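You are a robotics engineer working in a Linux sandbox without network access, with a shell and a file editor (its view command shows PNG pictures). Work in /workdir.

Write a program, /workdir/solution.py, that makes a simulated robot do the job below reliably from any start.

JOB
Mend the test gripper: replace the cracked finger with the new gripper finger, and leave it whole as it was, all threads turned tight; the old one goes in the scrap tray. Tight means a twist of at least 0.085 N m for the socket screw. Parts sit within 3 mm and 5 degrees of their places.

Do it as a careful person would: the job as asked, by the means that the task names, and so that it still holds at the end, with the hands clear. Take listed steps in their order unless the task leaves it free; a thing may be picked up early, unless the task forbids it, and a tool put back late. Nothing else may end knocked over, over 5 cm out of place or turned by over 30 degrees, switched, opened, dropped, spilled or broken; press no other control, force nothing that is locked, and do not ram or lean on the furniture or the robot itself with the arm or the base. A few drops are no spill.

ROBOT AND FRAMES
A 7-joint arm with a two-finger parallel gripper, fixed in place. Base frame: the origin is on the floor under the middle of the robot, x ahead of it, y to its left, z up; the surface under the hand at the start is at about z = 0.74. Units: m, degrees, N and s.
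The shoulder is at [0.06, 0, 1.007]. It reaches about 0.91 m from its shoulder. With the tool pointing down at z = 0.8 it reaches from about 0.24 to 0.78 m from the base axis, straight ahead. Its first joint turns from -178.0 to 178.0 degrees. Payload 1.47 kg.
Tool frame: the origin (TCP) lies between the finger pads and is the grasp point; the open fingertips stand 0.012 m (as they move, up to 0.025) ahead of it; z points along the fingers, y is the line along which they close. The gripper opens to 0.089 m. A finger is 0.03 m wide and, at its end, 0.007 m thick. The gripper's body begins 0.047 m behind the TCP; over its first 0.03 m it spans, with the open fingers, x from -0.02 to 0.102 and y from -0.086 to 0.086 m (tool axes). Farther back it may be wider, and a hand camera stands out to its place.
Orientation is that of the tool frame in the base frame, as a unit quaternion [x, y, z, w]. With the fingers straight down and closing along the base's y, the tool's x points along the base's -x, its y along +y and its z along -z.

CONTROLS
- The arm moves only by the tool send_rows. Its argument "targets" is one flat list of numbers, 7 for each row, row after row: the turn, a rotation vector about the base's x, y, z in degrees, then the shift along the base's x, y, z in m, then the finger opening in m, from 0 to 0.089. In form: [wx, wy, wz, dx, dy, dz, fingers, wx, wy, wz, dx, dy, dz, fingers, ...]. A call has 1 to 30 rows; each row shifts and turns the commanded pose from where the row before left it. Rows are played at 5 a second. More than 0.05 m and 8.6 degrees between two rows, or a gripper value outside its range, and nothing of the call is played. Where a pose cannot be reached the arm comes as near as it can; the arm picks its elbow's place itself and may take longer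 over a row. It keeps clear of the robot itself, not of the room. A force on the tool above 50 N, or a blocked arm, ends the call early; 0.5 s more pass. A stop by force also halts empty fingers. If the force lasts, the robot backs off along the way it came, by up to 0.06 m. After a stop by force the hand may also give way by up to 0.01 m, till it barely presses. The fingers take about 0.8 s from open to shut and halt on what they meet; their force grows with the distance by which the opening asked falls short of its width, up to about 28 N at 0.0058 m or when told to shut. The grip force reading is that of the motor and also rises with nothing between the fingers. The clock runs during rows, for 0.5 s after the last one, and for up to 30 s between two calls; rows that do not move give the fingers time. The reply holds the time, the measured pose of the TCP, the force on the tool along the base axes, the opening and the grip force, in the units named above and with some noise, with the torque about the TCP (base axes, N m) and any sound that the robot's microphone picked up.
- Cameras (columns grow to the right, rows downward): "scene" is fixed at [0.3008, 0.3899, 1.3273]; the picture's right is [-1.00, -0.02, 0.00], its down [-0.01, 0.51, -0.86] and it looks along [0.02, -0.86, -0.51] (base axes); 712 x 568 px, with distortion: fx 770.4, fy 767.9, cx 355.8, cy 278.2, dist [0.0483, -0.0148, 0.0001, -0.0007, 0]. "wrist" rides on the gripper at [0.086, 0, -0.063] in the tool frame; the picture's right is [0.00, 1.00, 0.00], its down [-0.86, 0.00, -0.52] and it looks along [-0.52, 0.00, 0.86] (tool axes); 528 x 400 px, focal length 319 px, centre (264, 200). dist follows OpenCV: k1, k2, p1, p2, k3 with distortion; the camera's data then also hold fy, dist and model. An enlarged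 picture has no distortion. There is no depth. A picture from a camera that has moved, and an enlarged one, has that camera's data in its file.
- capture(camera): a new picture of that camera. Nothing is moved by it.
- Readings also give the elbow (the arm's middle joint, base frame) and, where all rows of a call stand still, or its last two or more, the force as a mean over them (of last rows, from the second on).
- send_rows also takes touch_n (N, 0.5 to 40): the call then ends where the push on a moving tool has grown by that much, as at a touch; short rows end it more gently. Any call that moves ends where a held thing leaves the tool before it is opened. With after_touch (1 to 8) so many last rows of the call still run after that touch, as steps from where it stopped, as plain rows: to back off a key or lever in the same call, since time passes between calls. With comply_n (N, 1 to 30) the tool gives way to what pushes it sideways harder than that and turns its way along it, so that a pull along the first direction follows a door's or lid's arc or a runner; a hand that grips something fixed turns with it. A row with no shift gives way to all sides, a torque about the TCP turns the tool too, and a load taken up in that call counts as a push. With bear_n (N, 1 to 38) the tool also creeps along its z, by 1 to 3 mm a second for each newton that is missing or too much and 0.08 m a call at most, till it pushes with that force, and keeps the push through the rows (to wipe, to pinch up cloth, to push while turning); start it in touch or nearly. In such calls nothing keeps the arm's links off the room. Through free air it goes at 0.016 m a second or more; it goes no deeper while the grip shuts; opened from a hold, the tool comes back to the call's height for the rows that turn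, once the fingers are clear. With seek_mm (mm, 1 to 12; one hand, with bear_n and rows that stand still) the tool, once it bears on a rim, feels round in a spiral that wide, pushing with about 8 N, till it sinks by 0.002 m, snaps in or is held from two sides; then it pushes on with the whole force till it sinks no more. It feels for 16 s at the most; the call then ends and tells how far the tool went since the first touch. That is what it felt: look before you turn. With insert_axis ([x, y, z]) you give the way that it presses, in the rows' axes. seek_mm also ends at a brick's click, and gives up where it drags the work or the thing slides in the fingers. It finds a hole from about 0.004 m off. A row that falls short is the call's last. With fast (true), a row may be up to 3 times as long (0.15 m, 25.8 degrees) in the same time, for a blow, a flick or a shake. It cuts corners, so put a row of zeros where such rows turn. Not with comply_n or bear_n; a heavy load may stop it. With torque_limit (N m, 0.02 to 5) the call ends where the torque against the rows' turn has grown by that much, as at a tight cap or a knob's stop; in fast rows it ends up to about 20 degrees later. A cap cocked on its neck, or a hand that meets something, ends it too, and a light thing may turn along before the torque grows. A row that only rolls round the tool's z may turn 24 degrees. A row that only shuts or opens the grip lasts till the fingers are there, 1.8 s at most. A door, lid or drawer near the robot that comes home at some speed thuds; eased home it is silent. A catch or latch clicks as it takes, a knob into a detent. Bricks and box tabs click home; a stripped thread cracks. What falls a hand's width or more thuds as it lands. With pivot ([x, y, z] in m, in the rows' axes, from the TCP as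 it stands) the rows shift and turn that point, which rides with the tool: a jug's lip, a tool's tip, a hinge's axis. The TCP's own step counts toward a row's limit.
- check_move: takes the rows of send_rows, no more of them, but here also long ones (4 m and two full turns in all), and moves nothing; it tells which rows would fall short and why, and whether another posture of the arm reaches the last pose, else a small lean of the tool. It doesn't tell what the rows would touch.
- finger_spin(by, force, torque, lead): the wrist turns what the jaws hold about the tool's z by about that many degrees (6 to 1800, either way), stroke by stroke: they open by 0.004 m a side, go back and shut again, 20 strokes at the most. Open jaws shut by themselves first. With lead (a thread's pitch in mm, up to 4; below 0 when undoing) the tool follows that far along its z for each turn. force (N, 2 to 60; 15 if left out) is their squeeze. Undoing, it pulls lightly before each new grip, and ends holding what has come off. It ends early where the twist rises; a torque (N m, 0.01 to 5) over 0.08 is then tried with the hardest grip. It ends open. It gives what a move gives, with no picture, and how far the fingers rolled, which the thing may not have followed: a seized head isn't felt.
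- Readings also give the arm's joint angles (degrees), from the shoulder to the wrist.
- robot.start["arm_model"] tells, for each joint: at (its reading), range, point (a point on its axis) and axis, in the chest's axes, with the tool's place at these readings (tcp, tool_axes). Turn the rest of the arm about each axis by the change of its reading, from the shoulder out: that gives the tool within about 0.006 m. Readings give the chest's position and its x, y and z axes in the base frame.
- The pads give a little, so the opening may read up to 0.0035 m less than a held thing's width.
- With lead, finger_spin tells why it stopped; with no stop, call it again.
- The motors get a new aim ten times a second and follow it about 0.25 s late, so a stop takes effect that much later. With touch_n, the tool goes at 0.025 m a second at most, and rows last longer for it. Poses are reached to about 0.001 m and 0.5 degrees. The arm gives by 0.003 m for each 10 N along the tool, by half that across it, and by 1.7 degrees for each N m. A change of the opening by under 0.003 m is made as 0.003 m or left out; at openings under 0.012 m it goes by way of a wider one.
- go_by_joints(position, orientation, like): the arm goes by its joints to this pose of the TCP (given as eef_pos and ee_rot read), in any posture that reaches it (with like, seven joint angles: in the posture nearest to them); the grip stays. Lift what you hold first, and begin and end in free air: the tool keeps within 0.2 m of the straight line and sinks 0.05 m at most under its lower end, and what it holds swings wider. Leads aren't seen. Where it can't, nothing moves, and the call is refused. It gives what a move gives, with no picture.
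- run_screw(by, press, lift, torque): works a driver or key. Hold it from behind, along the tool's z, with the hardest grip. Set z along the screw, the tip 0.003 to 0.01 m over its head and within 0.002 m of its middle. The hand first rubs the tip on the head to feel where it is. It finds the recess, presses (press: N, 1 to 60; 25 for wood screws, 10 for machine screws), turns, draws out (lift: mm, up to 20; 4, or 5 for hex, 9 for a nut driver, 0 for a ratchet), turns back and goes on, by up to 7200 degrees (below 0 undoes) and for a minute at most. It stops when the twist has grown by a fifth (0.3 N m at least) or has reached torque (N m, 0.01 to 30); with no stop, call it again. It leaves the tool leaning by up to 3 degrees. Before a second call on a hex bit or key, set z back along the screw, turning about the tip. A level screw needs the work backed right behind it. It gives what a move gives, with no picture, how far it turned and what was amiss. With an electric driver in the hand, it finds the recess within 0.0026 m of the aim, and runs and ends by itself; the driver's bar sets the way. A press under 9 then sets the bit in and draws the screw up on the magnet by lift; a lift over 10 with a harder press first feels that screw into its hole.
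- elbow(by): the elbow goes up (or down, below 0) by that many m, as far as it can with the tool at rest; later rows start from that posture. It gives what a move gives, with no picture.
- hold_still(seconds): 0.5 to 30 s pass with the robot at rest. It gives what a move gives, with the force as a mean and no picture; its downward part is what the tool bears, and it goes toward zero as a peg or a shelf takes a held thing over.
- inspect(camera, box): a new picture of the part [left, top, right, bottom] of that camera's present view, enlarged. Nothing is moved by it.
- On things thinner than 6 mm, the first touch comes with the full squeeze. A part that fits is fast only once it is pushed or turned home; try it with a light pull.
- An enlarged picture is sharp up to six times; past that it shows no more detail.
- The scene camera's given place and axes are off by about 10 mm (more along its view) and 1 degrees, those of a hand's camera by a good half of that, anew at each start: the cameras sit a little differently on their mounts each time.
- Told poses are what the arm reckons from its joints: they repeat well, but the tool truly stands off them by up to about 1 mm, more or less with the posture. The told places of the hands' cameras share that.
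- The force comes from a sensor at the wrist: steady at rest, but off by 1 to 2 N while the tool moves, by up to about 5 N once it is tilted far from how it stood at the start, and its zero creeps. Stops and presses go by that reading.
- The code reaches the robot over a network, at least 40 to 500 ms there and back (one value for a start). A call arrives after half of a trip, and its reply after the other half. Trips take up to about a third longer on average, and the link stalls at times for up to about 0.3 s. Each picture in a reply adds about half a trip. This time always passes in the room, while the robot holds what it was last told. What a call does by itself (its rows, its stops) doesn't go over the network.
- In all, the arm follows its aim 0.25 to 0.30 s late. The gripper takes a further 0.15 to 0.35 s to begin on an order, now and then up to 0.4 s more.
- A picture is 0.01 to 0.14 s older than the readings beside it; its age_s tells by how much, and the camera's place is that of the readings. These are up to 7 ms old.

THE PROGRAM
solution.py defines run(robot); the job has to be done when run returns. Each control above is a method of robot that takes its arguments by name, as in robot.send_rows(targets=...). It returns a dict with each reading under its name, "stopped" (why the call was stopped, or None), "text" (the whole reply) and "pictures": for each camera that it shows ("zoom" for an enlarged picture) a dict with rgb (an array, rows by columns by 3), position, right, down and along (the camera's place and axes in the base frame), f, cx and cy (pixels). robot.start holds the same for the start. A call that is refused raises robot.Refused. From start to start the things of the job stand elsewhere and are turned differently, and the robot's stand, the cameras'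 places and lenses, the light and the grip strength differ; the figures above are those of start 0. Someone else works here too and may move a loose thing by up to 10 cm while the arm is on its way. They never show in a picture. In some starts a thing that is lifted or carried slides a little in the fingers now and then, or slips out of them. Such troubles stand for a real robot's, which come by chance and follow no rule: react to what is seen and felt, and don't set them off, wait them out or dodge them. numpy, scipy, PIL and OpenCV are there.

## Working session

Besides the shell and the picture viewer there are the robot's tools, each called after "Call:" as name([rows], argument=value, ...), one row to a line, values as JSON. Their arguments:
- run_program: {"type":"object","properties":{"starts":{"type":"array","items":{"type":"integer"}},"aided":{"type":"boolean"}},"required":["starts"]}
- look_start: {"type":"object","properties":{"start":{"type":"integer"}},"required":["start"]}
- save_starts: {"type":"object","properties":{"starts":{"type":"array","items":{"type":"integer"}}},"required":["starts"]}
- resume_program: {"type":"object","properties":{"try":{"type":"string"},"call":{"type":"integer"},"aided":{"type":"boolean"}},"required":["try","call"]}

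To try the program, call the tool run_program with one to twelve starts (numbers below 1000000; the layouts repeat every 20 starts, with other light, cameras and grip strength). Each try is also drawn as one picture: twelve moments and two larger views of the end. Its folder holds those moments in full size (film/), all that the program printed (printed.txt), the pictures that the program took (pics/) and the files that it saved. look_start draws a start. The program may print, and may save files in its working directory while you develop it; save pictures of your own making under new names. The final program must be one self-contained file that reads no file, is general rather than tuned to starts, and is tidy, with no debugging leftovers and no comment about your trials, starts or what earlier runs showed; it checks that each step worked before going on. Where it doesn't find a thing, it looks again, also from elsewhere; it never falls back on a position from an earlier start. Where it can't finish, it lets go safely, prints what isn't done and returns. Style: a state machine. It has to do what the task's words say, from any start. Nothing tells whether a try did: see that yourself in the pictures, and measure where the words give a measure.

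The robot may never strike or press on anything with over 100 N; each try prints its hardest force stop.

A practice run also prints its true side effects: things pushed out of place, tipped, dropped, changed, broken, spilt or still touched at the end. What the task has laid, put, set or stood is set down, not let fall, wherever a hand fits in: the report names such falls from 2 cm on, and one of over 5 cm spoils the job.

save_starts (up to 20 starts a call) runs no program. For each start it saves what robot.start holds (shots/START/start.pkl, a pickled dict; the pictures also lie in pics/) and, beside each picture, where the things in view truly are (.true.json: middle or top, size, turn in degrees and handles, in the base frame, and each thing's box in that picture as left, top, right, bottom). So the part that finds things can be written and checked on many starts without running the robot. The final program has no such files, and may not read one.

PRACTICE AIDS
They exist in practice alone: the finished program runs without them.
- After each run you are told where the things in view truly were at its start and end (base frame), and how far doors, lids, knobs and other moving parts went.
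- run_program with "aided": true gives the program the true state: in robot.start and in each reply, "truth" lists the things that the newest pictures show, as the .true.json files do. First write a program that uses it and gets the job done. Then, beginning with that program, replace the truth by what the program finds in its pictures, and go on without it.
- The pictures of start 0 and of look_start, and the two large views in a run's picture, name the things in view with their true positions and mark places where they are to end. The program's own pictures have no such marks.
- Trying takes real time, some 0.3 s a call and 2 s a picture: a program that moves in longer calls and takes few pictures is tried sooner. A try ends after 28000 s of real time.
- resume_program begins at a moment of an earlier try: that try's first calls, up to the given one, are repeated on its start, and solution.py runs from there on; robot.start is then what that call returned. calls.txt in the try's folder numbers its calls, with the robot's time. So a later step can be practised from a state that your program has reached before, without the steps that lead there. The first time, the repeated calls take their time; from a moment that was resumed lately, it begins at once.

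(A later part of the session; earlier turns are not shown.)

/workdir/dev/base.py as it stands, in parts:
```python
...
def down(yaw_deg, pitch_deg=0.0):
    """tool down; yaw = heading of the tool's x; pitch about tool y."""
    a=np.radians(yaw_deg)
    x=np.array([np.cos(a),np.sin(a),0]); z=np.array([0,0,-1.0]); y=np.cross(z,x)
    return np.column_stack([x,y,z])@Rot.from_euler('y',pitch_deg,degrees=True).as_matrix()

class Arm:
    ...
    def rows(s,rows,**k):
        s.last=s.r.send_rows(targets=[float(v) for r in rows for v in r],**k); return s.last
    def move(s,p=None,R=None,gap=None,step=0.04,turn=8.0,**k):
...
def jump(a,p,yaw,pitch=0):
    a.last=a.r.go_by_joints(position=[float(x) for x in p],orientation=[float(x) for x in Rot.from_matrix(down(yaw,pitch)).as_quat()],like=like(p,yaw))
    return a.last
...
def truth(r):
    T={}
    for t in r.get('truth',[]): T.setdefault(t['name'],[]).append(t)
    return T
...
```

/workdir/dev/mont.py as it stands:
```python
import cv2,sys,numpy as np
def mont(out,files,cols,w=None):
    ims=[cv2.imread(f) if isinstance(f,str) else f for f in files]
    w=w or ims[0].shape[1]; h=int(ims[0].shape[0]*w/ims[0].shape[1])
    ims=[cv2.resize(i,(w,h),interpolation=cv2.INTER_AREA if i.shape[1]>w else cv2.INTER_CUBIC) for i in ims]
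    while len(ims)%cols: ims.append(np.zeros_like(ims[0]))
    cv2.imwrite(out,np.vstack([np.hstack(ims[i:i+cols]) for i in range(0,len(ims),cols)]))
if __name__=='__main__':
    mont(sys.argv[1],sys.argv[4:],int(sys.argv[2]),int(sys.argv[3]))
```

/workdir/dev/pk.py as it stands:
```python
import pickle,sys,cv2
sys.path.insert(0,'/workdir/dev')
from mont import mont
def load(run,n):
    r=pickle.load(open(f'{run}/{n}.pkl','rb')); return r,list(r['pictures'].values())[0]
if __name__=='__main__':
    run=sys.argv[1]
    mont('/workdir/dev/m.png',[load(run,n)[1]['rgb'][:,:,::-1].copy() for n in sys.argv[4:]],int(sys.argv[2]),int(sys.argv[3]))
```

```bash
cd /workdir; ls runs; for r in runs/00[6-9]*; do echo $r; grep -E "^wall|^end|^cal" $r/printed.txt; done; cat runs/006*/printed.txt | cut -c1-170
```

```text
002_start17
003_start17
004_start17
005_start17
006_start1
006_start12
006_start4
006_start8
runs/006_start1
wall 1798308476.3857973
cal t=24.6 w=33 [0.215, 0.6254, 0.8702] [0.0, -0.1, -0.1] 0.0888 None []
end t=67.2 w=101 [0.337, 0.5308, 0.8706] [-0.1, -0.1, -0.5] 0.0396 None []
wall 1798308577.4304566
runs/006_start12
wall 1798308476.375958
cal t=21.4 w=32 [0.4529, 0.3614, 0.8696] [-0.2, 0.4, -0.3] 0.0889 None []
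end t=67.9 w=106 [0.3383, 0.2785, 0.87] [-0.7, -0.3, -0.2] 0.0395 None []
wall 1798308582.4367714
runs/006_start4
wall 1798308476.6000822
cal t=22.8 w=32 [0.3254, -0.488, 0.8703] [0.7, -0.7, -0.5] 0.0888 None []
end t=62.2 w=97 [0.167, -0.5709, 0.8697] [-0.1, 0.5, -0.2] 0.04 None []
wall 1798308573.868626
runs/006_start8
wall 1798308476.413394
cal t=20.7 w=30 [0.4756, -0.0643, 0.8704] [0.3, -0.2, 0.5] 0.0889 None []
end t=66.7 w=106 [0.3773, -0.2263, 0.8702] [-0.3, -0.2, -0.5] 0.0395 None []
wall 1798308582.4713364
wall 1798308476.3857973
centre t=1.9 w=2 [0.2151, 0.576, 1.081] [0.1, 0.1, 0.5] 0.0888 None []
jump t=4.6 w=5 [0.215, 0.5964, 1.0795] [0.0, 0.1, 0.1] 0.0888 None []
survey t=6.3 w=8 [0.2349, 0.6257, 1.0501] [0.1, -0.2, 0.0] 0.0888 None []
cal t=24.6 w=33 [0.215, 0.6254, 0.8702] [0.0, -0.1, -0.1] 0.0888 None []
   err [-0.8 -0.4  0. ] [ 0.16 -0.16 -0.16]
   err [ 0.9 -0.8 -0.1] [-0.16  0.16 -0.16]
   err [-0.2  0.2 -0.3] [0.   0.   0.16]
    T hex key [0.36, 0.664, 0.797] [0.016, 0.056, 0.102] -7.0 2 [0.745, 0.849]
key shut t=38.7 w=52 [0.3473, 0.6557, 0.8729] [0.3, 0.0, 0.0] 0.0 None []
    T hex key [0.36, 0.664, 0.797] [0.016, 0.056, 0.102] -7.0 2 [0.745, 0.849]
lift t=40.6 w=55 [0.3468, 0.6542, 0.8821] [0.3, 0.2, 0.2] 0.0 None []
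carried t=42.6 w=57 [0.215, 0.6255, 0.9403] [0.1, 0.0, 0.2] 0.0 None []
    T hex key [0.36, 0.664, 0.797] [0.016, 0.056, 0.102] -7.0 2 [0.745, 0.849]
back t=44.7 w=61 [0.3079, 0.646, 0.9629] [0.4, 0.3, 0.6] 0.0 None []
    T hex key [0.36, 0.664, 0.797] [0.016, 0.056, 0.102] -7.0 2 [0.745, 0.849]
    T gripper finger [0.332, 0.534, 0.75] [0.025, 0.124, 0.02] -96.0 0 [0.74, 0.76]
nf shut t=55.6 w=76 [0.3368, 0.5309, 0.771] [0.2, -0.3, 0.4] 0.02 None []
    T gripper finger [0.332, 0.534, 0.75] [0.025, 0.124, 0.02] -96.0 0 [0.74, 0.76]
lift t=57.5 w=81 [0.3369, 0.5304, 0.8702] [0.2, 0.0, -0.7] 0.02 None []
carried t=59.2 w=85 [0.2152, 0.5965, 0.8707] [-0.1, 0.1, -0.5] 0.02 None []
    T gripper finger [0.21, 0.6, 0.85] [0.025, 0.124, 0.02] -96.0 0 [0.84, 0.86]
back t=61.2 w=90 [0.3358, 0.5311, 0.8695] [0.2, 0.0, -0.7] 0.02 None []
    T gripper finger [0.332, 0.534, 0.849] [0.025, 0.124, 0.02] -96.0 0 [0.839, 0.859]
end t=67.2 w=101 [0.337, 0.5308, 0.8706] [-0.1, -0.1, -0.5] 0.0396 None []
wall 1798308577.4304566
wall 1798308476.375958
centre t=2.2 w=3 [0.4186, 0.3267, 1.0797] [0.0, 0.0, -0.4] 0.0889 None []
jump t=5.6 w=6 [0.4323, 0.3403, 1.0796] [0.1, 0.0, 0.2] 0.0889 None []
survey t=7.0 w=10 [0.4677, 0.3483, 1.0514] [-0.3, 0.0, 0.3] 0.0889 None []
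cal t=21.4 w=32 [0.4529, 0.3614, 0.8696] [-0.2, 0.4, -0.3] 0.0889 None []
   err [-0.3  0.5 -0.1] [-0.04  0.11 -0.03]
   err [ 0.  -0.8 -0.2] [ 0.    0.   -0.03]
   err [-0.3  0.3 -0.1] [-0.04  0.11 -0.03]
    T hex key [0.567, 0.189, 0.797] [0.016, 0.056, 0.102] -15.0 2 [0.745, 0.849]
key shut t=36.7 w=52 [0.5664, 0.1874, 0.8371] [0.0, 0.1, 0.3] 0.0157 None []
    T hex key [0.567, 0.189, 0.797] [0.016, 0.056, 0.102] -15.0 2 [0.745, 0.849]
lift t=38.4 w=55 [0.5667, 0.1871, 0.9374] [-0.1, 0.1, -0.7] 0.0157 None []
carried t=40.3 w=59 [0.4542, 0.3622, 0.9398] [0.0, -0.4, -0.5] 0.0157 None []
    T hex key [0.455, 0.364, 0.9] [0.016, 0.056, 0.102] -45.0 2 [0.848, 0.952]
back t=42.4 w=63 [0.5655, 0.1875, 0.9374] [0.4, 0.6, -0.4] 0.0157 None []
    T hex key [0.566, 0.189, 0.897] [0.016, 0.056, 0.102] -15.0 2 [0.845, 0.949]
in t=45.8 w=70 [0.5663, 0.1877, 0.837] [0.0, -0.1, -0.4] 0.0157 None []
    T gripper finger [0.339, 0.273, 0.75] [0.025, 0.124, 0.02] 27.0 0 [0.74, 0.76]
nf shut t=58.1 w=85 [0.3394, 0.2788, 0.7704] [-0.1, 0.1, 0.1] 0.0199 None []
    T gripper finger [0.339, 0.273, 0.75] [0.025, 0.124, 0.02] 27.0 0 [0.74, 0.76]
lift t=60.0 w=90 [0.3387, 0.2789, 0.8709] [0.1, 0.0, -1.4] 0.0199 None []
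carried t=61.3 w=93 [0.4323, 0.3413, 0.8697] [0.2, 0.3, -0.7] 0.0199 None []
    T gripper finger [0.432, 0.336, 0.849] [0.025, 0.124, 0.02] 27.0 0 [0.839, 0.859]
back t=62.9 w=97 [0.3385, 0.278, 0.871] [0.0, -0.3, -1.0] 0.0199 None []
    T gripper finger [0.339, 0.273, 0.851] [0.025, 0.124, 0.02] 27.0 0 [0.841, 0.861]
end t=67.9 w=106 [0.3383, 0.2785, 0.87] [-0.7, -0.3, -0.2] 0.0395 None []
wall 1798308582.4367714
wall 1798308476.6000822
centre t=2.2 w=2 [0.2904, -0.4528, 1.0806] [0.1, -0.2, 0.1] 0.0888 None []
jump t=5.7 w=7 [0.3047, -0.4669, 1.0799] [-0.2, 0.1, 0.1] 0.0888 None []
survey t=7.3 w=10 [0.3116, -0.5029, 1.0504] [0.8, -0.6, -0.6] 0.0888 None []
cal t=22.8 w=32 [0.3254, -0.488, 0.8703] [0.7, -0.7, -0.5] 0.0888 None []
   err [ 0.3  0.8 -0.7] [ 0.17 -0.19  0.03]
   err [-1.2 -0.9  1.1] [ 0.21 -0.09  0.03]
   err [-0.1 -0.2 -0.3] [-0.38  0.28  0.03]
    T hex key [0.314, -0.708, 0.797] [0.016, 0.056, 0.102] -135.0 2 [0.745, 0.849]
key shut t=35.7 w=50 [0.307, -0.6586, 0.9256] [-0.3, 0.0, 0.1] 0.0 None []
    T hex key [0.314, -0.708, 0.797] [0.016, 0.056, 0.102] -135.0 2 [0.745, 0.849]
lift t=36.8 w=53 [0.3062, -0.6567, 0.9336] [-0.2, 0.1, 0.1] 0.0 None []
carried t=39.0 w=55 [0.3263, -0.4882, 0.9403] [0.0, -0.2, 0.3] 0.0 None []
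    T hex key [0.314, -0.708, 0.797] [0.016, 0.056, 0.102] -135.0 2 [0.745, 0.849]
back t=41.1 w=59 [0.3095, -0.6279, 1.0109] [-0.4, 0.1, 0.3] 0.0 None []
    T hex key [0.314, -0.708, 0.797] [0.016, 0.056, 0.102] -135.0 2 [0.745, 0.849]
    T gripper finger [0.171, -0.567, 0.75] [0.025, 0.124, 0.02] 162.0 0 [0.74, 0.76]
nf shut t=50.7 w=74 [0.1669, -0.571, 0.7704] [0.2, 0.0, 0.0] 0.02 None []
    T gripper finger [0.171, -0.567, 0.75] [0.025, 0.124, 0.02] 162.0 0 [0.74, 0.76]
lift t=52.8 w=79 [0.1669, -0.5707, 0.8706] [0.0, 0.2, -1.5] 0.02 None []
carried t=54.8 w=83 [0.305, -0.4677, 0.8703] [0.1, 0.3, -1.0] 0.02 None []
    T gripper finger [0.309, -0.463, 0.85] [0.025, 0.124, 0.02] 162.0 0 [0.84, 0.86]
back t=56.9 w=89 [0.1667, -0.5708, 0.8701] [-0.1, -0.2, -1.1] 0.02 None []
    T gripper finger [0.171, -0.567, 0.85] [0.025, 0.124, 0.02] 162.0 1 [0.839, 0.86]
end t=62.2 w=97 [0.167, -0.5709, 0.8697] [-0.1, 0.5, -0.2] 0.04 None []
wall 1798308573.868626
wall 1798308476.413394
centre t=1.0 w=1 [0.4259, -0.0647, 1.0798] [0.2, 0.1, -0.1] 0.0889 None []
jump t=4.4 w=5 [0.4463, -0.0635, 1.0792] [0.2, -0.3, 0.0] 0.0889 None []
survey t=5.8 w=8 [0.4752, -0.0845, 1.0507] [0.1, 0.3, 0.5] 0.0889 None []
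cal t=20.7 w=30 [0.4756, -0.0643, 0.8704] [0.3, -0.2, 0.5] 0.0889 None []
   err [ 0.1 -0.4  0. ] [ 0.11 -0.23  0.11]
   err [-0.8  0.4 -0.2] [ 0.   -0.11  0.11]
   err [-0.2  0.1  0. ] [-0.23  0.34 -0.34]
    T hex key [0.499, -0.257, 0.797] [0.016, 0.056, 0.102] -100.0 2 [0.745, 0.849]
key shut t=35.0 w=49 [0.4979, -0.2572, 0.8373] [0.0, -0.4, 0.0] 0.0156 None []
    T hex key [0.499, -0.257, 0.797] [0.016, 0.056, 0.102] -100.0 2 [0.745, 0.849]
lift t=36.8 w=53 [0.4978, -0.2572, 0.9367] [-0.1, -0.1, -0.7] 0.0156 None []
carried t=38.9 w=56 [0.4759, -0.0638, 0.9409] [0.2, -0.5, -0.4] 0.0156 None []
    T hex key [0.478, -0.064, 0.901] [0.016, 0.056, 0.102] -90.0 2 [0.849, 0.953]
back t=41.1 w=62 [0.4979, -0.258, 0.9377] [-0.3, 0.1, -0.1] 0.0156 None []
    T hex key [0.5, -0.258, 0.897] [0.016, 0.056, 0.102] -100.0 2 [0.845, 0.949]
in t=44.9 w=68 [0.4974, -0.2567, 0.8374] [-0.2, -0.1, 0.3] 0.0156 stopped in row 5: the force on the tool changed by as much as was asked; the commanded pose now lies on 
    T gripper finger [0.373, -0.229, 0.75] [0.025, 0.124, 0.02] -35.0 0 [0.74, 0.76]
nf shut t=55.9 w=84 [0.3776, -0.2258, 0.7703] [0.1, -0.1, 0.2] 0.0201 None []
    T gripper finger [0.372, -0.228, 0.75] [0.025, 0.124, 0.02] -35.0 0 [0.74, 0.76]
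lift t=57.9 w=88 [0.3778, -0.2269, 0.8706] [-0.1, 0.1, -0.7] 0.0201 None []
carried t=59.7 w=93 [0.4471, -0.0641, 0.8704] [-0.3, -0.1, -1.1] 0.0201 None []
    T gripper finger [0.441, -0.066, 0.85] [0.025, 0.124, 0.02] -35.0 1 [0.839, 0.861]
back t=61.6 w=98 [0.3769, -0.2265, 0.869] [-0.3, 0.1, -1.0] 0.0201 None []
    T gripper finger [0.371, -0.229, 0.849] [0.025, 0.124, 0.02] -35.0 0 [0.839, 0.859]
end t=66.7 w=106 [0.3773, -0.2263, 0.8702] [-0.3, -0.2, -0.5] 0.0395 None []
wall 1798308582.4713364
```

```bash
cd /workdir
R=runs/006_start4; tail -8 $R/calls.txt | tr '\n' ';'; ls $R/film | tr '\n' ' '; python3 - <<'EOF'
import sys; sys.path.insert(0,'/workdir/dev')
from pk import *
import glob
R='/workdir/runs/006_start4'
f=sorted(glob.glob(R+'/film/*.png'))
mont('/workdir/dev/m.png',[load(R,n)[1]['rgb'][:,:,::-1].copy() for n in ('survey','n1','n2','n4')]+[cv2.imread(x)[100:500,150:678] for x in f[-2:]],3,528)
EOF
```

```text
45 54.8 s send_rows;46 55.0 s capture;47 56.9 s send_rows;48 57.0 s capture;49 58.2 s send_rows;50 59.5 s send_rows;51 61.0 s send_rows;52 62.2 s send_rows;00_0s.png 01_6s.png 02_12s.png 03_20s.png 04_25s.png 05_30s.png 06_36s.png 07_41s.png 08_48s.png 09_53s.png 10_58s.png 11_62s.png 
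```

View /workdir/dev/m.png

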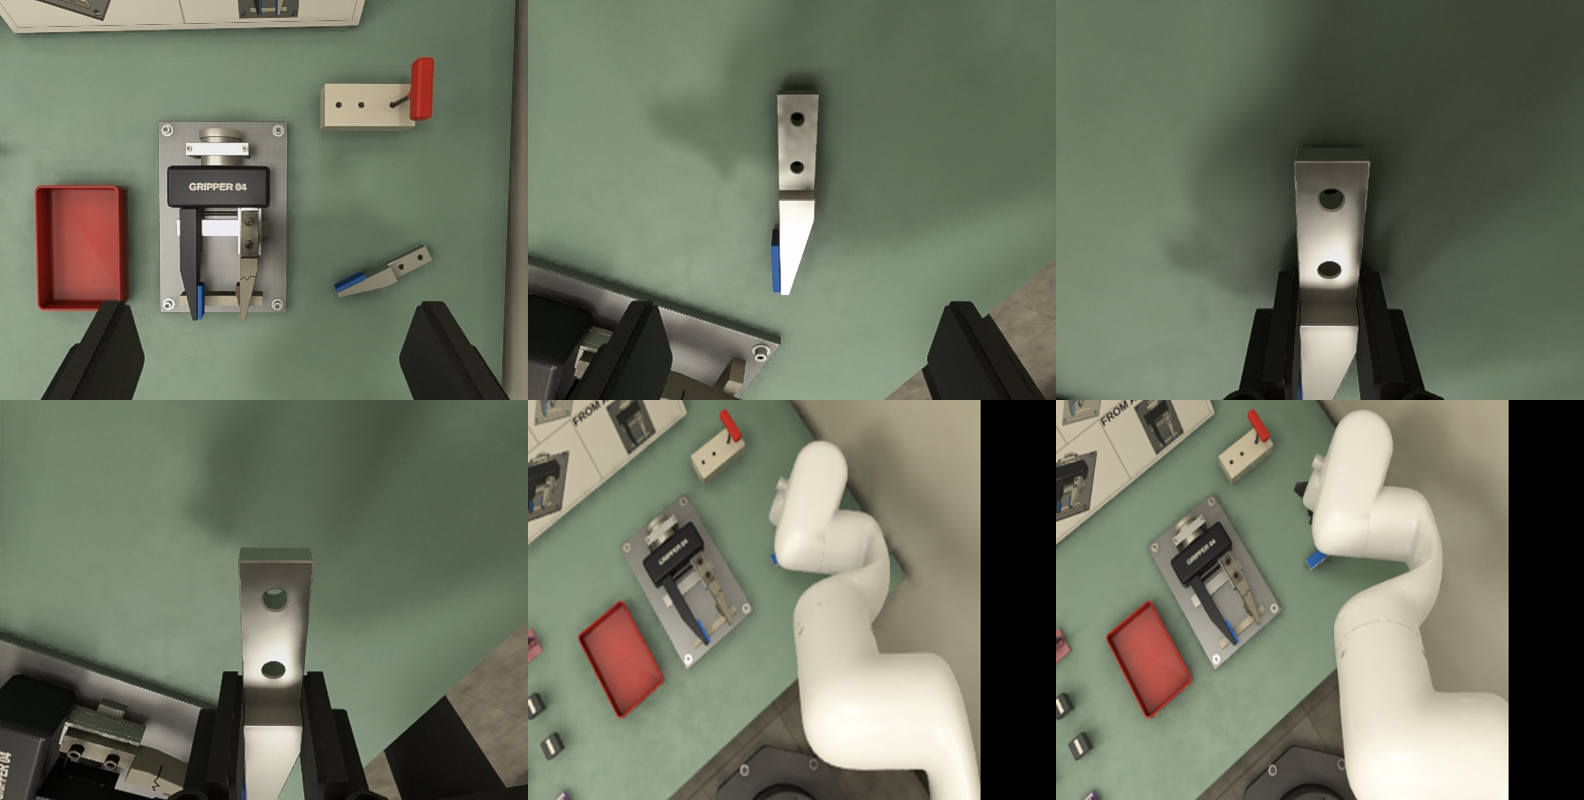

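```bash
cd /workdir; cat >> dev/base.py <<'EOF'

class Logged:
    """development only: writes every reply to log.jsonl"""
    def __init__(s,robot):
        s._r=robot; s.start=robot.start; s.Refused=robot.Refused; s.f=open('log.jsonl','w'); s.tag=''; s.k=0
    def __getattr__(s,name):
        fn=getattr(s._r,name)
        def call(**k):
            import json
            r=fn(**k); s.k+=1
            d={a:b for a,b in r.items() if a not in('pictures',)}
            s.f.write(json.dumps({'n':s.k,'tag':s.tag,'call':name,'args':k,'reply':d},default=lambda x:np.asarray(x).tolist())+'\n'); s.f.flush()
            return r
        return call
EOF
cat > dev/ex6.py <<'EOF'
def run(robot):
    robot=Logged(robot)
    a=Arm(robot); T=truth(robot.start)
    def shot(n,box=None):
        r=a.shot(n,'wrist',box); T.update(truth(r)); return r
    def mv(tag,*x,**k):
        robot.tag=tag; r=a.move(*x,**k); T.update(truth(r)); return r
    cf=T['cracked finger'][0]; uy=cf['yaw']+90
    u=np.array([np.cos(np.radians(uy)),np.sin(np.radians(uy)),0]); v=np.array([-u[1],u[0],0])
    o=np.array(cf['centre'])+0.037*u-0.003*v; o[2]=0
    F=lambda uu,vv,z:o+uu*u+vv*v+[0,0,z]
    a.move(F(-0.05,0,1.08)); jump(a,F(-0.03,0,1.08),uy)
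    a.move(F(0.0,-0.02,1.05),down(uy,28)); shot('survey')
    for i,(uu,vv,z,dy,pit) in enumerate([(0.03,0.03,0.93,0,0),(0.03,0.03,0.93,75,0),(0.03,0.03,0.93,-75,0),(-0.03,0.0,0.88,0,0),(0.06,-0.04,0.90,0,0),(0.0,0.0,0.87,0,28)]):
        a.move(F(uu,vv,z),down(uy+dy,pit)); shot(f'cal{i}')
    a.move(F(-0.05,-0.05,0.90),down(uy))
    robot.tag='tiny'
    for i in range(6): a.rows([[0,0,0,0.0001,0,0,a.gap]])
    for i in range(3): a.rows([[0,0,0,0,0,0,a.gap]])
    for i in range(4): a.rows([[0,0,0,0,0,-0.0005,a.gap]])
    for cyc in range(5):
        nf=T['gripper finger'][0]
        mv('over',[*nf['centre'][:2],0.90],down(uy),gap=0.05); shot(f'n{cyc}'); nf=T['gripper finger'][0]
        if nf['tilt']>20: break
        ny=nf['yaw']+90; n=np.array([np.cos(np.radians(ny)),np.sin(np.radians(ny)),0]); m=np.array([-n[1],n[0],0])
        g=np.array(nf['centre'])+0.005*n-0.0025*m; g[2]=0.7435+0.025
        yaw=uy+(ny-uy+90)%180-90
        mv('over',g+[0,0,0.05],down(yaw),gap=0.036)
        mv('down',g,down(yaw),step=0.02); mv('shut',gap=0)
        for tag,p in (('lift1',g+[0,0,0.01]),('lift2',g+[0,0,0.03]),('lift3',g+[0,0,0.07]),('carry1',(g+F(-0.1,-0.1,g[2]))/2+[0,0,0.07]),('carry2',F(-0.05,0,g[2]+0.07)),('back',g+[0,0,0.07]),('lower1',g+[0,0,0.03]),('lower2',g+[0,0,0.01])):
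            mv(tag,p,step=0.02)
            if a.last['finger_gap']<0.005: break
        else: mv('set',g,step=0.005,touch_n=4)
        mv('open',gap=0.04); mv('up',a.p+[0,0,0.07])
    shot('end')
EOF
cat dev/base.py dev/ex6.py > solution.py
```

```text
(no output)
```

Call:
run_program(starts=[4,17,23,26,29,30,33,35,36,39], aided=true)

```text
start 4: the program ran to its end; ended at 147 s after 111 calls; force stops 0; side effects: none; picture: runs/007_start4/film.png
truly, at the start (base frame, m): gripper finger middle [0.171, -0.567, 0.75], turned 162.0 degrees; socket screw middle [0.336, -0.497, 0.773], turned -135.0 degrees; socket screw middle [0.317, -0.479, 0.773], turned -135.0 degrees; cracked finger middle [0.302, -0.46, 0.778], turned -135.0 degrees; scrap top [0.456, -0.329, 0.744], turned -135.0 degrees; plug-in relay middle [0.548, -0.187, 0.758], turned -135.0 degrees; motor driver middle [0.513, -0.11, 0.753], turned -135.0 degrees; scrap tray middle [0.456, -0.329, 0.754], turned -135.0 degrees; plug-in relay middle [0.596, -0.236, 0.758], turned -135.0 degrees; motor driver middle [0.562, -0.06, 0.755], turned -135.0 degrees; processor card middle [0.651, -0.3, 0.776], turned -135.0 degrees; card stand middle [0.653, -0.302, 0.748], turned -135.0 degrees; motor driver middle [0.612, -0.011, 0.753], turned -135.0 degrees; motor driver middle [0.661, 0.039, 0.755], turned -135.0 degrees
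truly, at the end (base frame, m): gripper finger middle [0.174, -0.567, 0.75], turned 162.0 degrees; socket screw middle [0.336, -0.497, 0.773], turned -135.0 degrees; socket screw middle [0.317, -0.479, 0.773], turned -135.0 degrees; cracked finger middle [0.302, -0.46, 0.778], turned -135.0 degrees; scrap top [0.456, -0.329, 0.744], turned -135.0 degrees; hex key middle [0.314, -0.708, 0.797], turned -135.0 degrees; tool block middle [0.333, -0.69, 0.756], turned -135.0 degrees; scrap tray middle [0.456, -0.329, 0.754], turned -135.0 degrees

start 17: the program ran to its end; ended at 135 s after 105 calls; force stops 0; side effects: none; picture: runs/007_start17/film.png
truly, at the start (base frame, m): gripper finger middle [0.38, -0.199, 0.75], turned -119.0 degrees; socket screw middle [0.539, -0.014, 0.773], turned -90.0 degrees; socket screw middle [0.513, -0.014, 0.773], turned -90.0 degrees; cracked finger middle [0.489, -0.011, 0.778], turned -90.0 degrees; scrap top [0.505, 0.19, 0.744], turned -90.0 degrees; hex key middle [0.624, -0.189, 0.797], turned -91.0 degrees; scrap tray middle [0.505, 0.19, 0.754], turned -90.0 degrees; tool block middle [0.626, -0.163, 0.756], turned -91.0 degrees
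truly, at the end (base frame, m): gripper finger middle [0.375, -0.209, 0.75], turned -137.0 degrees; socket screw middle [0.539, -0.014, 0.773], turned -90.0 degrees; socket screw middle [0.513, -0.014, 0.773], turned -90.0 degrees; cracked finger middle [0.489, -0.011, 0.778], turned -90.0 degrees; scrap top [0.505, 0.19, 0.744], turned -90.0 degrees; hex key middle [0.624, -0.189, 0.797], turned -91.0 degrees; tool block middle [0.626, -0.163, 0.756], turned -91.0 degrees; scrap tray middle [0.505, 0.19, 0.754], turned -90.0 degrees

start 23: the program ran to its end; ended at 163 s after 111 calls; force stops 0; side effects: none; picture: runs/007_start23/film.png
truly, at the start (base frame, m): gripper finger middle [0.458, 0.197, 0.75], turned 26.0 degrees; socket screw middle [0.497, 0.407, 0.773], turned -45.0 degrees; socket screw middle [0.479, 0.388, 0.773], turned -45.0 degrees; cracked finger middle [0.46, 0.373, 0.778], turned -45.0 degrees; scrap top [0.329, 0.527, 0.744], turned -45.0 degrees; hex key middle [0.648, 0.274, 0.797], turned -34.0 degrees; tool block middle [0.628, 0.29, 0.756], turned -34.0 degrees
truly, at the end (base frame, m): gripper finger middle [0.46, 0.198, 0.75], turned 26.0 degrees; socket screw middle [0.497, 0.407, 0.773], turned -45.0 degrees; socket screw middle [0.479, 0.388, 0.773], turned -45.0 degrees; cracked finger middle [0.46, 0.373, 0.778], turned -45.0 degrees; scrap top [0.329, 0.527, 0.744], turned -45.0 degrees; hex key middle [0.648, 0.274, 0.797], turned -34.0 degrees; tool block middle [0.628, 0.29, 0.756], turned -34.0 degrees; scrap tray middle [0.329, 0.527, 0.754], turned -45.0 degrees

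start 26: the program ran to its end; ended at 138 s after 111 calls; force stops 0; side effects: none; picture: runs/007_start26/film.png
truly, at the start (base frame, m): gripper finger middle [0.474, 0.246, 0.75], turned -57.0 degrees; socket screw middle [0.462, 0.442, 0.773], turned -45.0 degrees; socket screw middle [0.443, 0.424, 0.773], turned -45.0 degrees; cracked finger middle [0.425, 0.408, 0.778], turned -45.0 degrees; scrap top [0.293, 0.562, 0.744], turned -45.0 degrees; hex key middle [0.577, 0.338, 0.797], turned -48.0 degrees
truly, at the end (base frame, m): gripper finger middle [0.471, 0.251, 0.75], turned -54.0 degrees; socket screw middle [0.462, 0.442, 0.773], turned -45.0 degrees; socket screw middle [0.443, 0.424, 0.773], turned -45.0 degrees; cracked finger middle [0.425, 0.408, 0.778], turned -45.0 degrees; scrap top [0.293, 0.562, 0.744], turned -45.0 degrees; hex key middle [0.58, 0.34, 0.797], turned -48.0 degrees; tool block middle [0.561, 0.358, 0.756], turned -48.0 degrees; scrap tray middle [0.293, 0.562, 0.754], turned -45.0 degrees; leaflet middle [0.616, 0.619, 0.873], turned -46.0 degrees

start 29: the program ran to its end; ended at 149 s after 111 calls; force stops 0; side effects: none; picture: runs/007_start29/film.png
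truly, at the start (base frame, m): gripper finger middle [0.575, 0.046, 0.75], turned -171.0 degrees; socket screw middle [0.568, 0.265, 0.773], turned -45.0 degrees; socket screw middle [0.549, 0.247, 0.773], turned -45.0 degrees; cracked finger middle [0.531, 0.232, 0.778], turned -45.0 degrees; scrap top [0.4, 0.385, 0.744], turned -45.0 degrees; motor driver middle [0.18, 0.442, 0.753], turned -45.0 degrees; plug-in relay middle [0.258, 0.477, 0.758], turned -45.0 degrees; motor driver middle [0.131, 0.491, 0.755], turned -45.0 degrees; plug-in relay middle [0.306, 0.525, 0.758], turned -45.0 degrees; motor driver middle [0.081, 0.541, 0.753], turned -45.0 degrees; processor card middle [0.371, 0.58, 0.776], turned -45.0 degrees; scrap tray middle [0.4, 0.385, 0.754], turned -45.0 degrees; card stand middle [0.373, 0.582, 0.748], turned -45.0 degrees
truly, at the end (base frame, m): gripper finger middle [0.573, 0.046, 0.75], turned -171.0 degrees; socket screw middle [0.568, 0.265, 0.773], turned -45.0 degrees; socket screw middle [0.549, 0.247, 0.773], turned -45.0 degrees; cracked finger middle [0.531, 0.232, 0.778], turned -45.0 degrees; scrap top [0.4, 0.385, 0.744], turned -45.0 degrees; hex key middle [0.727, 0.177, 0.797], turned -35.0 degrees; tool block middle [0.706, 0.194, 0.756], turned -35.0 degrees; scrap tray middle [0.4, 0.385, 0.754], turned -45.0 degrees; leaflet middle [0.788, 0.391, 0.873], turned -59.0 degrees

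start 30: the program ran to its end; ended at 136 s after 111 calls; force stops 0; side effects: none; picture: runs/007_start30/film.png
truly, at the start (base frame, m): gripper finger middle [0.094, -0.467, 0.75], turned 85.0 degrees; socket screw middle [0.23, -0.462, 0.773], turned -135.0 degrees; socket screw middle [0.211, -0.443, 0.773], turned -135.0 degrees; cracked finger middle [0.196, -0.425, 0.778], turned -135.0 degrees; scrap top [0.35, -0.294, 0.744], turned -135.0 degrees; hex key middle [0.151, -0.605, 0.797], turned -138.0 degrees; tool block middle [0.171, -0.589, 0.756], turned -138.0 degrees; leaflet middle [0.347, -0.665, 0.873], turned -146.0 degrees
truly, at the end (base frame, m): gripper finger middle [0.096, -0.465, 0.75], turned 85.0 degrees; socket screw middle [0.23, -0.462, 0.773], turned -135.0 degrees; socket screw middle [0.211, -0.443, 0.773], turned -135.0 degrees; cracked finger middle [0.196, -0.425, 0.778], turned -135.0 degrees; scrap top [0.35, -0.294, 0.744], turned -135.0 degrees; hex key middle [0.151, -0.605, 0.797], turned -138.0 degrees; tool block middle [0.171, -0.589, 0.756], turned -138.0 degrees; leaflet middle [0.347, -0.665, 0.873], turned -146.0 degrees; scrap tray middle [0.35, -0.294, 0.754], turned -135.0 degrees

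start 33: the program ran to its end; ended at 151 s after 103 calls; force stops 0; side effects: none; picture: runs/007_start33/film.png
truly, at the start (base frame, m): gripper finger middle [0.316, 0.329, 0.75], turned 6.0 degrees; socket screw middle [0.214, 0.489, 0.773], turned 0.0 degrees; socket screw middle [0.214, 0.463, 0.773], turned 0.0 degrees; cracked finger middle [0.212, 0.439, 0.778], turned 0.0 degrees; scrap top [0.01, 0.455, 0.744], turned 0.0 degrees; scrap tray middle [0.01, 0.455, 0.754], turned 0.0 degrees; hex key middle [0.392, 0.576, 0.797], turned 5.0 degrees; tool block middle [0.366, 0.576, 0.756], turned 5.0 degrees; leaflet middle [0.27, 0.762, 0.873], turned -6.0 degrees; plug-in relay middle [-0.155, 0.42, 0.758], turned 0.0 degrees; plug-in relay middle [-0.155, 0.488, 0.758], turned 0.0 degrees; processor card middle [-0.148, 0.573, 0.776], turned 0.0 degrees
truly, at the end (base frame, m): gripper finger middle [0.392, 0.31, 0.75], turned 40.0 degrees; socket screw middle [0.214, 0.489, 0.773], turned 0.0 degrees; socket screw middle [0.214, 0.463, 0.773], turned 0.0 degrees; cracked finger middle [0.212, 0.439, 0.778], turned 0.0 degrees; scrap top [0.01, 0.455, 0.744], turned 0.0 degrees; hex key middle [0.392, 0.576, 0.797], turned 5.0 degrees; tool block middle [0.366, 0.576, 0.756], turned 5.0 degrees; scrap tray middle [0.01, 0.455, 0.754], turned 0.0 degrees

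start 35: the program ran to its end; ended at 139 s after 111 calls; force stops 0; side effects: none; picture: runs/007_start35/film.png
truly, at the start (base frame, m): gripper finger middle [0.548, 0.119, 0.75], turned -86.0 degrees; socket screw middle [0.568, 0.336, 0.773], turned -45.0 degrees; socket screw middle [0.549, 0.317, 0.773], turned -45.0 degrees; cracked finger middle [0.531, 0.302, 0.778], turned -45.0 degrees; scrap top [0.4, 0.456, 0.744], turned -45.0 degrees; plug-in relay middle [0.258, 0.548, 0.758], turned -45.0 degrees; motor driver middle [0.18, 0.513, 0.753], turned -45.0 degrees; plug-in relay middle [0.306, 0.596, 0.758], turned -45.0 degrees; scrap tray middle [0.4, 0.456, 0.754], turned -45.0 degrees; processor card middle [0.371, 0.651, 0.776], turned -45.0 degrees; motor driver middle [0.081, 0.612, 0.753], turned -45.0 degrees; card stand middle [0.373, 0.653, 0.748], turned -45.0 degrees
truly, at the end (base frame, m): gripper finger middle [0.538, 0.12, 0.75], turned -88.0 degrees; socket screw middle [0.568, 0.336, 0.773], turned -45.0 degrees; socket screw middle [0.549, 0.317, 0.773], turned -45.0 degrees; cracked finger middle [0.531, 0.302, 0.778], turned -45.0 degrees; scrap top [0.4, 0.456, 0.744], turned -45.0 degrees; hex key middle [0.667, 0.155, 0.797], turned -57.0 degrees; tool block middle [0.648, 0.173, 0.756], turned -48.0 degrees; scrap tray middle [0.4, 0.456, 0.754], turned -45.0 degrees

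start 36: the program ran to its end; ended at 139 s after 107 calls; force stops 0; side effects: none; picture: runs/007_start36/film.png
truly, at the start (base frame, m): gripper finger middle [0.412, -0.358, 0.75], turned 2.0 degrees; socket screw middle [0.489, -0.164, 0.773], turned -90.0 degrees; socket screw middle [0.463, -0.164, 0.773], turned -90.0 degrees; cracked finger middle [0.439, -0.161, 0.778], turned -90.0 degrees; scrap top [0.455, 0.04, 0.744], turned -90.0 degrees; hex key middle [0.556, -0.352, 0.797], turned -94.0 degrees; tool block middle [0.56, -0.327, 0.756], turned -94.0 degrees; scrap tray middle [0.455, 0.04, 0.754], turned -90.0 degrees
truly, at the end (base frame, m): gripper finger middle [0.397, -0.246, 0.755], turned -6.0 degrees; socket screw middle [0.489, -0.164, 0.773], turned -90.0 degrees; socket screw middle [0.463, -0.164, 0.773], turned -90.0 degrees; cracked finger middle [0.439, -0.161, 0.778], turned -90.0 degrees; scrap top [0.455, 0.04, 0.744], turned -90.0 degrees; hex key middle [0.556, -0.352, 0.797], turned -94.0 degrees; tool block middle [0.56, -0.327, 0.756], turned -94.0 degrees; scrap tray middle [0.455, 0.04, 0.754], turned -90.0 degrees; leaflet middle [0.765, -0.061, 0.873], turned -84.0 degrees

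start 39: the program ran to its end; ended at 124 s after 111 calls; force stops 0; side effects: none; picture: runs/007_start39/film.png
truly, at the start (base frame, m): gripper finger middle [0.559, 0.039, 0.75], turned 123.0 degrees; socket screw middle [0.568, 0.194, 0.773], turned -45.0 degrees; socket screw middle [0.549, 0.176, 0.773], turned -45.0 degrees; cracked finger middle [0.531, 0.161, 0.778], turned -45.0 degrees; scrap top [0.4, 0.315, 0.744], turned -45.0 degrees; hex key middle [0.755, 0.176, 0.797], turned -28.0 degrees; tool block middle [0.733, 0.19, 0.756], turned -28.0 degrees; scrap tray middle [0.4, 0.315, 0.754], turned -45.0 degrees
truly, at the end (base frame, m): gripper finger middle [0.561, 0.039, 0.75], turned 123.0 degrees; socket screw middle [0.568, 0.194, 0.773], turned -45.0 degrees; socket screw middle [0.549, 0.176, 0.773], turned -45.0 degrees; cracked finger middle [0.531, 0.161, 0.778], turned -45.0 degrees; scrap top [0.4, 0.315, 0.744], turned -45.0 degrees; hex key middle [0.755, 0.176, 0.797], turned -28.0 degrees; tool block middle [0.733, 0.19, 0.756], turned -28.0 degrees; scrap tray middle [0.4, 0.315, 0.754], turned -45.0 degrees; leaflet middle [0.774, 0.426, 0.873], turned -41.0 degrees
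```

```bash
cd /workdir; cat > dev/tr.py <<'EOF'
import json,sys,glob,numpy as np
from scipy.spatial.transform import Rotation as Rot
for R in sorted(glob.glob('runs/007_*')):
    L=[json.loads(l) for l in open(R+'/log.jsonl')]
    print(R); prev=None; cyc=0; tg=0; pw=None
    for e in L:
        r=e['reply']; t=[x for x in r.get('truth',[]) if x['name']=='gripper finger']
        if not t: continue
        t=t[0]; Rm=Rot.from_quat(r['ee_rot']).as_matrix(); rel=Rm.T@(np.array(t['centre'])-r['eef_pos'])
        heard=[l for l in r['text'].split('\n') if 'heard' in l]
        if e['tag']=='shut': cyc+=1; prev=(rel,t['tilt']); tg=r['t']
        elif e['tag'] in('over','down','up'):
            if pw is not None and e['tag']!='up' and np.linalg.norm(np.array(t['centre'])-pw)>0.004: print('   moved',cyc,e['tag'],r['t'],pw,t['centre'],t['yaw'])
            prev=None
        elif prev is not None and e['tag']!='open':
            if np.linalg.norm(rel-prev[0])>0.0018 or abs(t['tilt']-prev[1])>2 or heard or r['stopped'] and e['tag']!='set':
                print('  ',cyc,e['tag'],f"dt={r['t']-tg:.1f}",np.round((rel-prev[0])*1000),'tilt',t['tilt'],'z',t['centre'][2],r['finger_gap'],heard,(r['stopped'] or '')[:70])
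            prev=(rel,t['tilt'])
        pw=np.array(t['centre'])
for R in ('runs/007_start4','runs/007_start30'):
    L=[json.loads(l) for l in open(R+'/log.jsonl')]
    X=[e['reply'] for e in L if e['tag']=='tiny']
    print(np.round((np.array([x['eef_pos'] for x in X])-X[0]['eef_pos'])*1000,1).T)
EOF
python3 dev/tr.py
```

```text
runs/007_start17Traceback (most recent call last):
  File "/workdir/dev/tr.py", line 9, in <module>
    t=t[0]; Rm=Rot.from_quat(r['ee_rot']).as_matrix(); rel=Rm.T@(np.array(t['centre'])-r['eef_pos'])
                             ~^^^^^^^^^^
KeyError: 'ee_rot'
```

```bash
cd /workdir; sed -i "s/        if not t: continue/        if not t or 'ee_rot' not in r: continue/" dev/tr.py; python3 dev/tr.py; python3 -c "
import json
L=[json.loads(l) for l in open('runs/007_start4/log.jsonl')]
print([ (e['call'],list(e['reply'].keys()),e['reply']['text']) for e in L if e['call']=='capture'][0])"
```

```text
runs/007_start17
   5 lift2 dt=2.0 [ 2. -2. 23.] tilt 19 z 0.758 0.0204 [] 
   5 lift3 dt=2.7 [-2.  9. 13.] tilt 0 z 0.75 0.0 [] stopped in row 1: the held thing left the tool; the commanded pose is 
runs/007_start23
runs/007_start26
runs/007_start29
runs/007_start30
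   2 lift1 dt=0.8 [ 0. -0.  9.] tilt 0 z 0.75 0.0204 [] 
runs/007_start33
   moved 0 over 43.7 [0.316 0.329 0.75 ] [0.365, 0.316, 0.75] 29.0
   moved 0 down 45.2 [0.365 0.316 0.75 ] [0.392, 0.31, 0.75] 40.0
   1 lift1 dt=1.1 [-1. -0. 10.] tilt 0 z 0.75 0.0 [] 
runs/007_start35
   1 lift2 dt=1.8 [-0. -1. -0.] tilt 3 z 0.767 0.02 [] 
runs/007_start36
   4 carry2 dt=5.7 [24. 16. 67.] tilt 5 z 0.755 0.0 [] stopped in row 6: the held thing left the tool; the commanded pose is 
   5 carry2 dt=5.3 [-1.  1.  1.] tilt 9 z 0.825 0.02 [] 
   5 set dt=10.0 [ 0.  0. -1.] tilt 5 z 0.756 0.02 [] 
runs/007_start39
runs/007_start4
   2 back dt=8.8 [-1. -1.  2.] tilt 5 z 0.818 0.02 [] 
   2 set dt=12.0 [ 1. -0. -1.] tilt 1 z 0.751 0.02 [] 
[[ 0.   0.   0.1  0.   0.1  0.1  0.1  0.1  0.1  0.1  1.2  1.2  1.2]
 [ 0.   0.   0.   0.   0.   0.   0.   0.   0.   0.   0.3  0.2  0.3]
 [ 0.   0.   0.   0.   0.   0.   0.   0.   0.   0.  -1.2 -1.1 -2.2]]
[[ 0.   0.   0.   0.8  0.8  0.8  0.8  0.8  0.8  0.8  0.8  0.8  0.7]
 [ 0.   0.   0.  -0.4 -0.4 -0.4 -0.4 -0.4 -0.4 -0.4 -0.2 -0.3 -0.4]
 [ 0.   0.1  0.1 -0.3 -0.2 -0.3 -0.3 -0.2 -0.2 -0.2 -1.2 -1.  -2.1]]
('capture', ['stopped', 'text', 'taken', 'truth'], 'taken')
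```

```bash
cd /workdir
cat > dev/vis.py <<'EOF'
import numpy as np, cv2, pickle, json
from scipy.spatial.transform import Rotation as Rot
from scipy.optimize import least_squares
def pic(run,n):
    r=pickle.load(open(f'{run}/{n}.pkl','rb')); return list(r['pictures'].values())[0], r
class View:
    def __init__(s,p,cal=np.zeros(6)):
        s.rgb=p['rgb']; s.f=p['f']; s.c=np.array([p['cx'],p['cy']],float)
        s.R0=Rot.from_matrix(np.column_stack([p['right'],p['down'],p['along']])).as_matrix(); s.p0=np.array(p['position'],float); s.set(cal)
    def set(s,cal):
        s.R=s.R0@Rot.from_rotvec(cal[:3]).as_matrix(); s.p=s.p0+s.R0@cal[3:6]; return s
    def project(s,P):
        q=(np.asarray(P)-s.p)@s.R; return q[...,:2]/q[...,2:]*s.f+s.c
    def ray(s,px):
        px=(np.asarray(px,float)-s.c)/s.f; return np.concatenate([px,np.ones(px.shape[:-1]+(1,))],-1)@s.R.T
    def plane(s,px,z):
        d=s.ray(px); return s.p+d*((z-s.p[2])/d[...,2:])
    def sample(s,P,img=None):
        q=s.project(P).astype(np.float32); return cv2.remap(s.rgb if img is None else img,q[...,0],q[...,1],cv2.INTER_CUBIC,borderMode=cv2.BORDER_CONSTANT)
def frame(run):
    _,r=pic(run,'survey'); cf=[t for t in r['truth'] if t['name']=='cracked finger'][0]
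    a=np.radians(cf['yaw']+90); u=np.array([np.cos(a),np.sin(a),0]); v=np.array([-u[1],u[0],0])
    o=np.array(cf['centre']); 
    # snap to the layout grid
    uu=round((o@u+0.037-0.026)/0.05)*0.05+0.026; vv=round((o@v-0.003+0.014)/0.05)*0.05-0.014
    return uu*u+vv*v,u,v
def grid(o,u,v,ur,vr,z,res):
    U,V=np.meshgrid(np.arange(ur[1],ur[0],-res),np.arange(vr[1],vr[0],-res),indexing='ij')
    return o+U[...,None]*u+V[...,None]*v+[0,0,z]
EOF
cat > dev/t1.py <<'EOF'
from vis import *; from mont import mont
run='/workdir/runs/007_start30'; o,u,v=frame(run)
ims=[View(pic(run,f'cal{i}')[0]).sample(grid(o,u,v,(0.0,0.12),(-0.04,0.11),0.81,0.0004))[:,:,::-1].copy() for i in range(6)]
mont('/workdir/dev/m.png',ims+[cv2.resize(pic(run,f'cal{i}')[0]['rgb'][:,:,::-1],(375,300)) for i in range(6)],6,320)
EOF
cd dev; python3 t1.py
```

```text
(no output)
```

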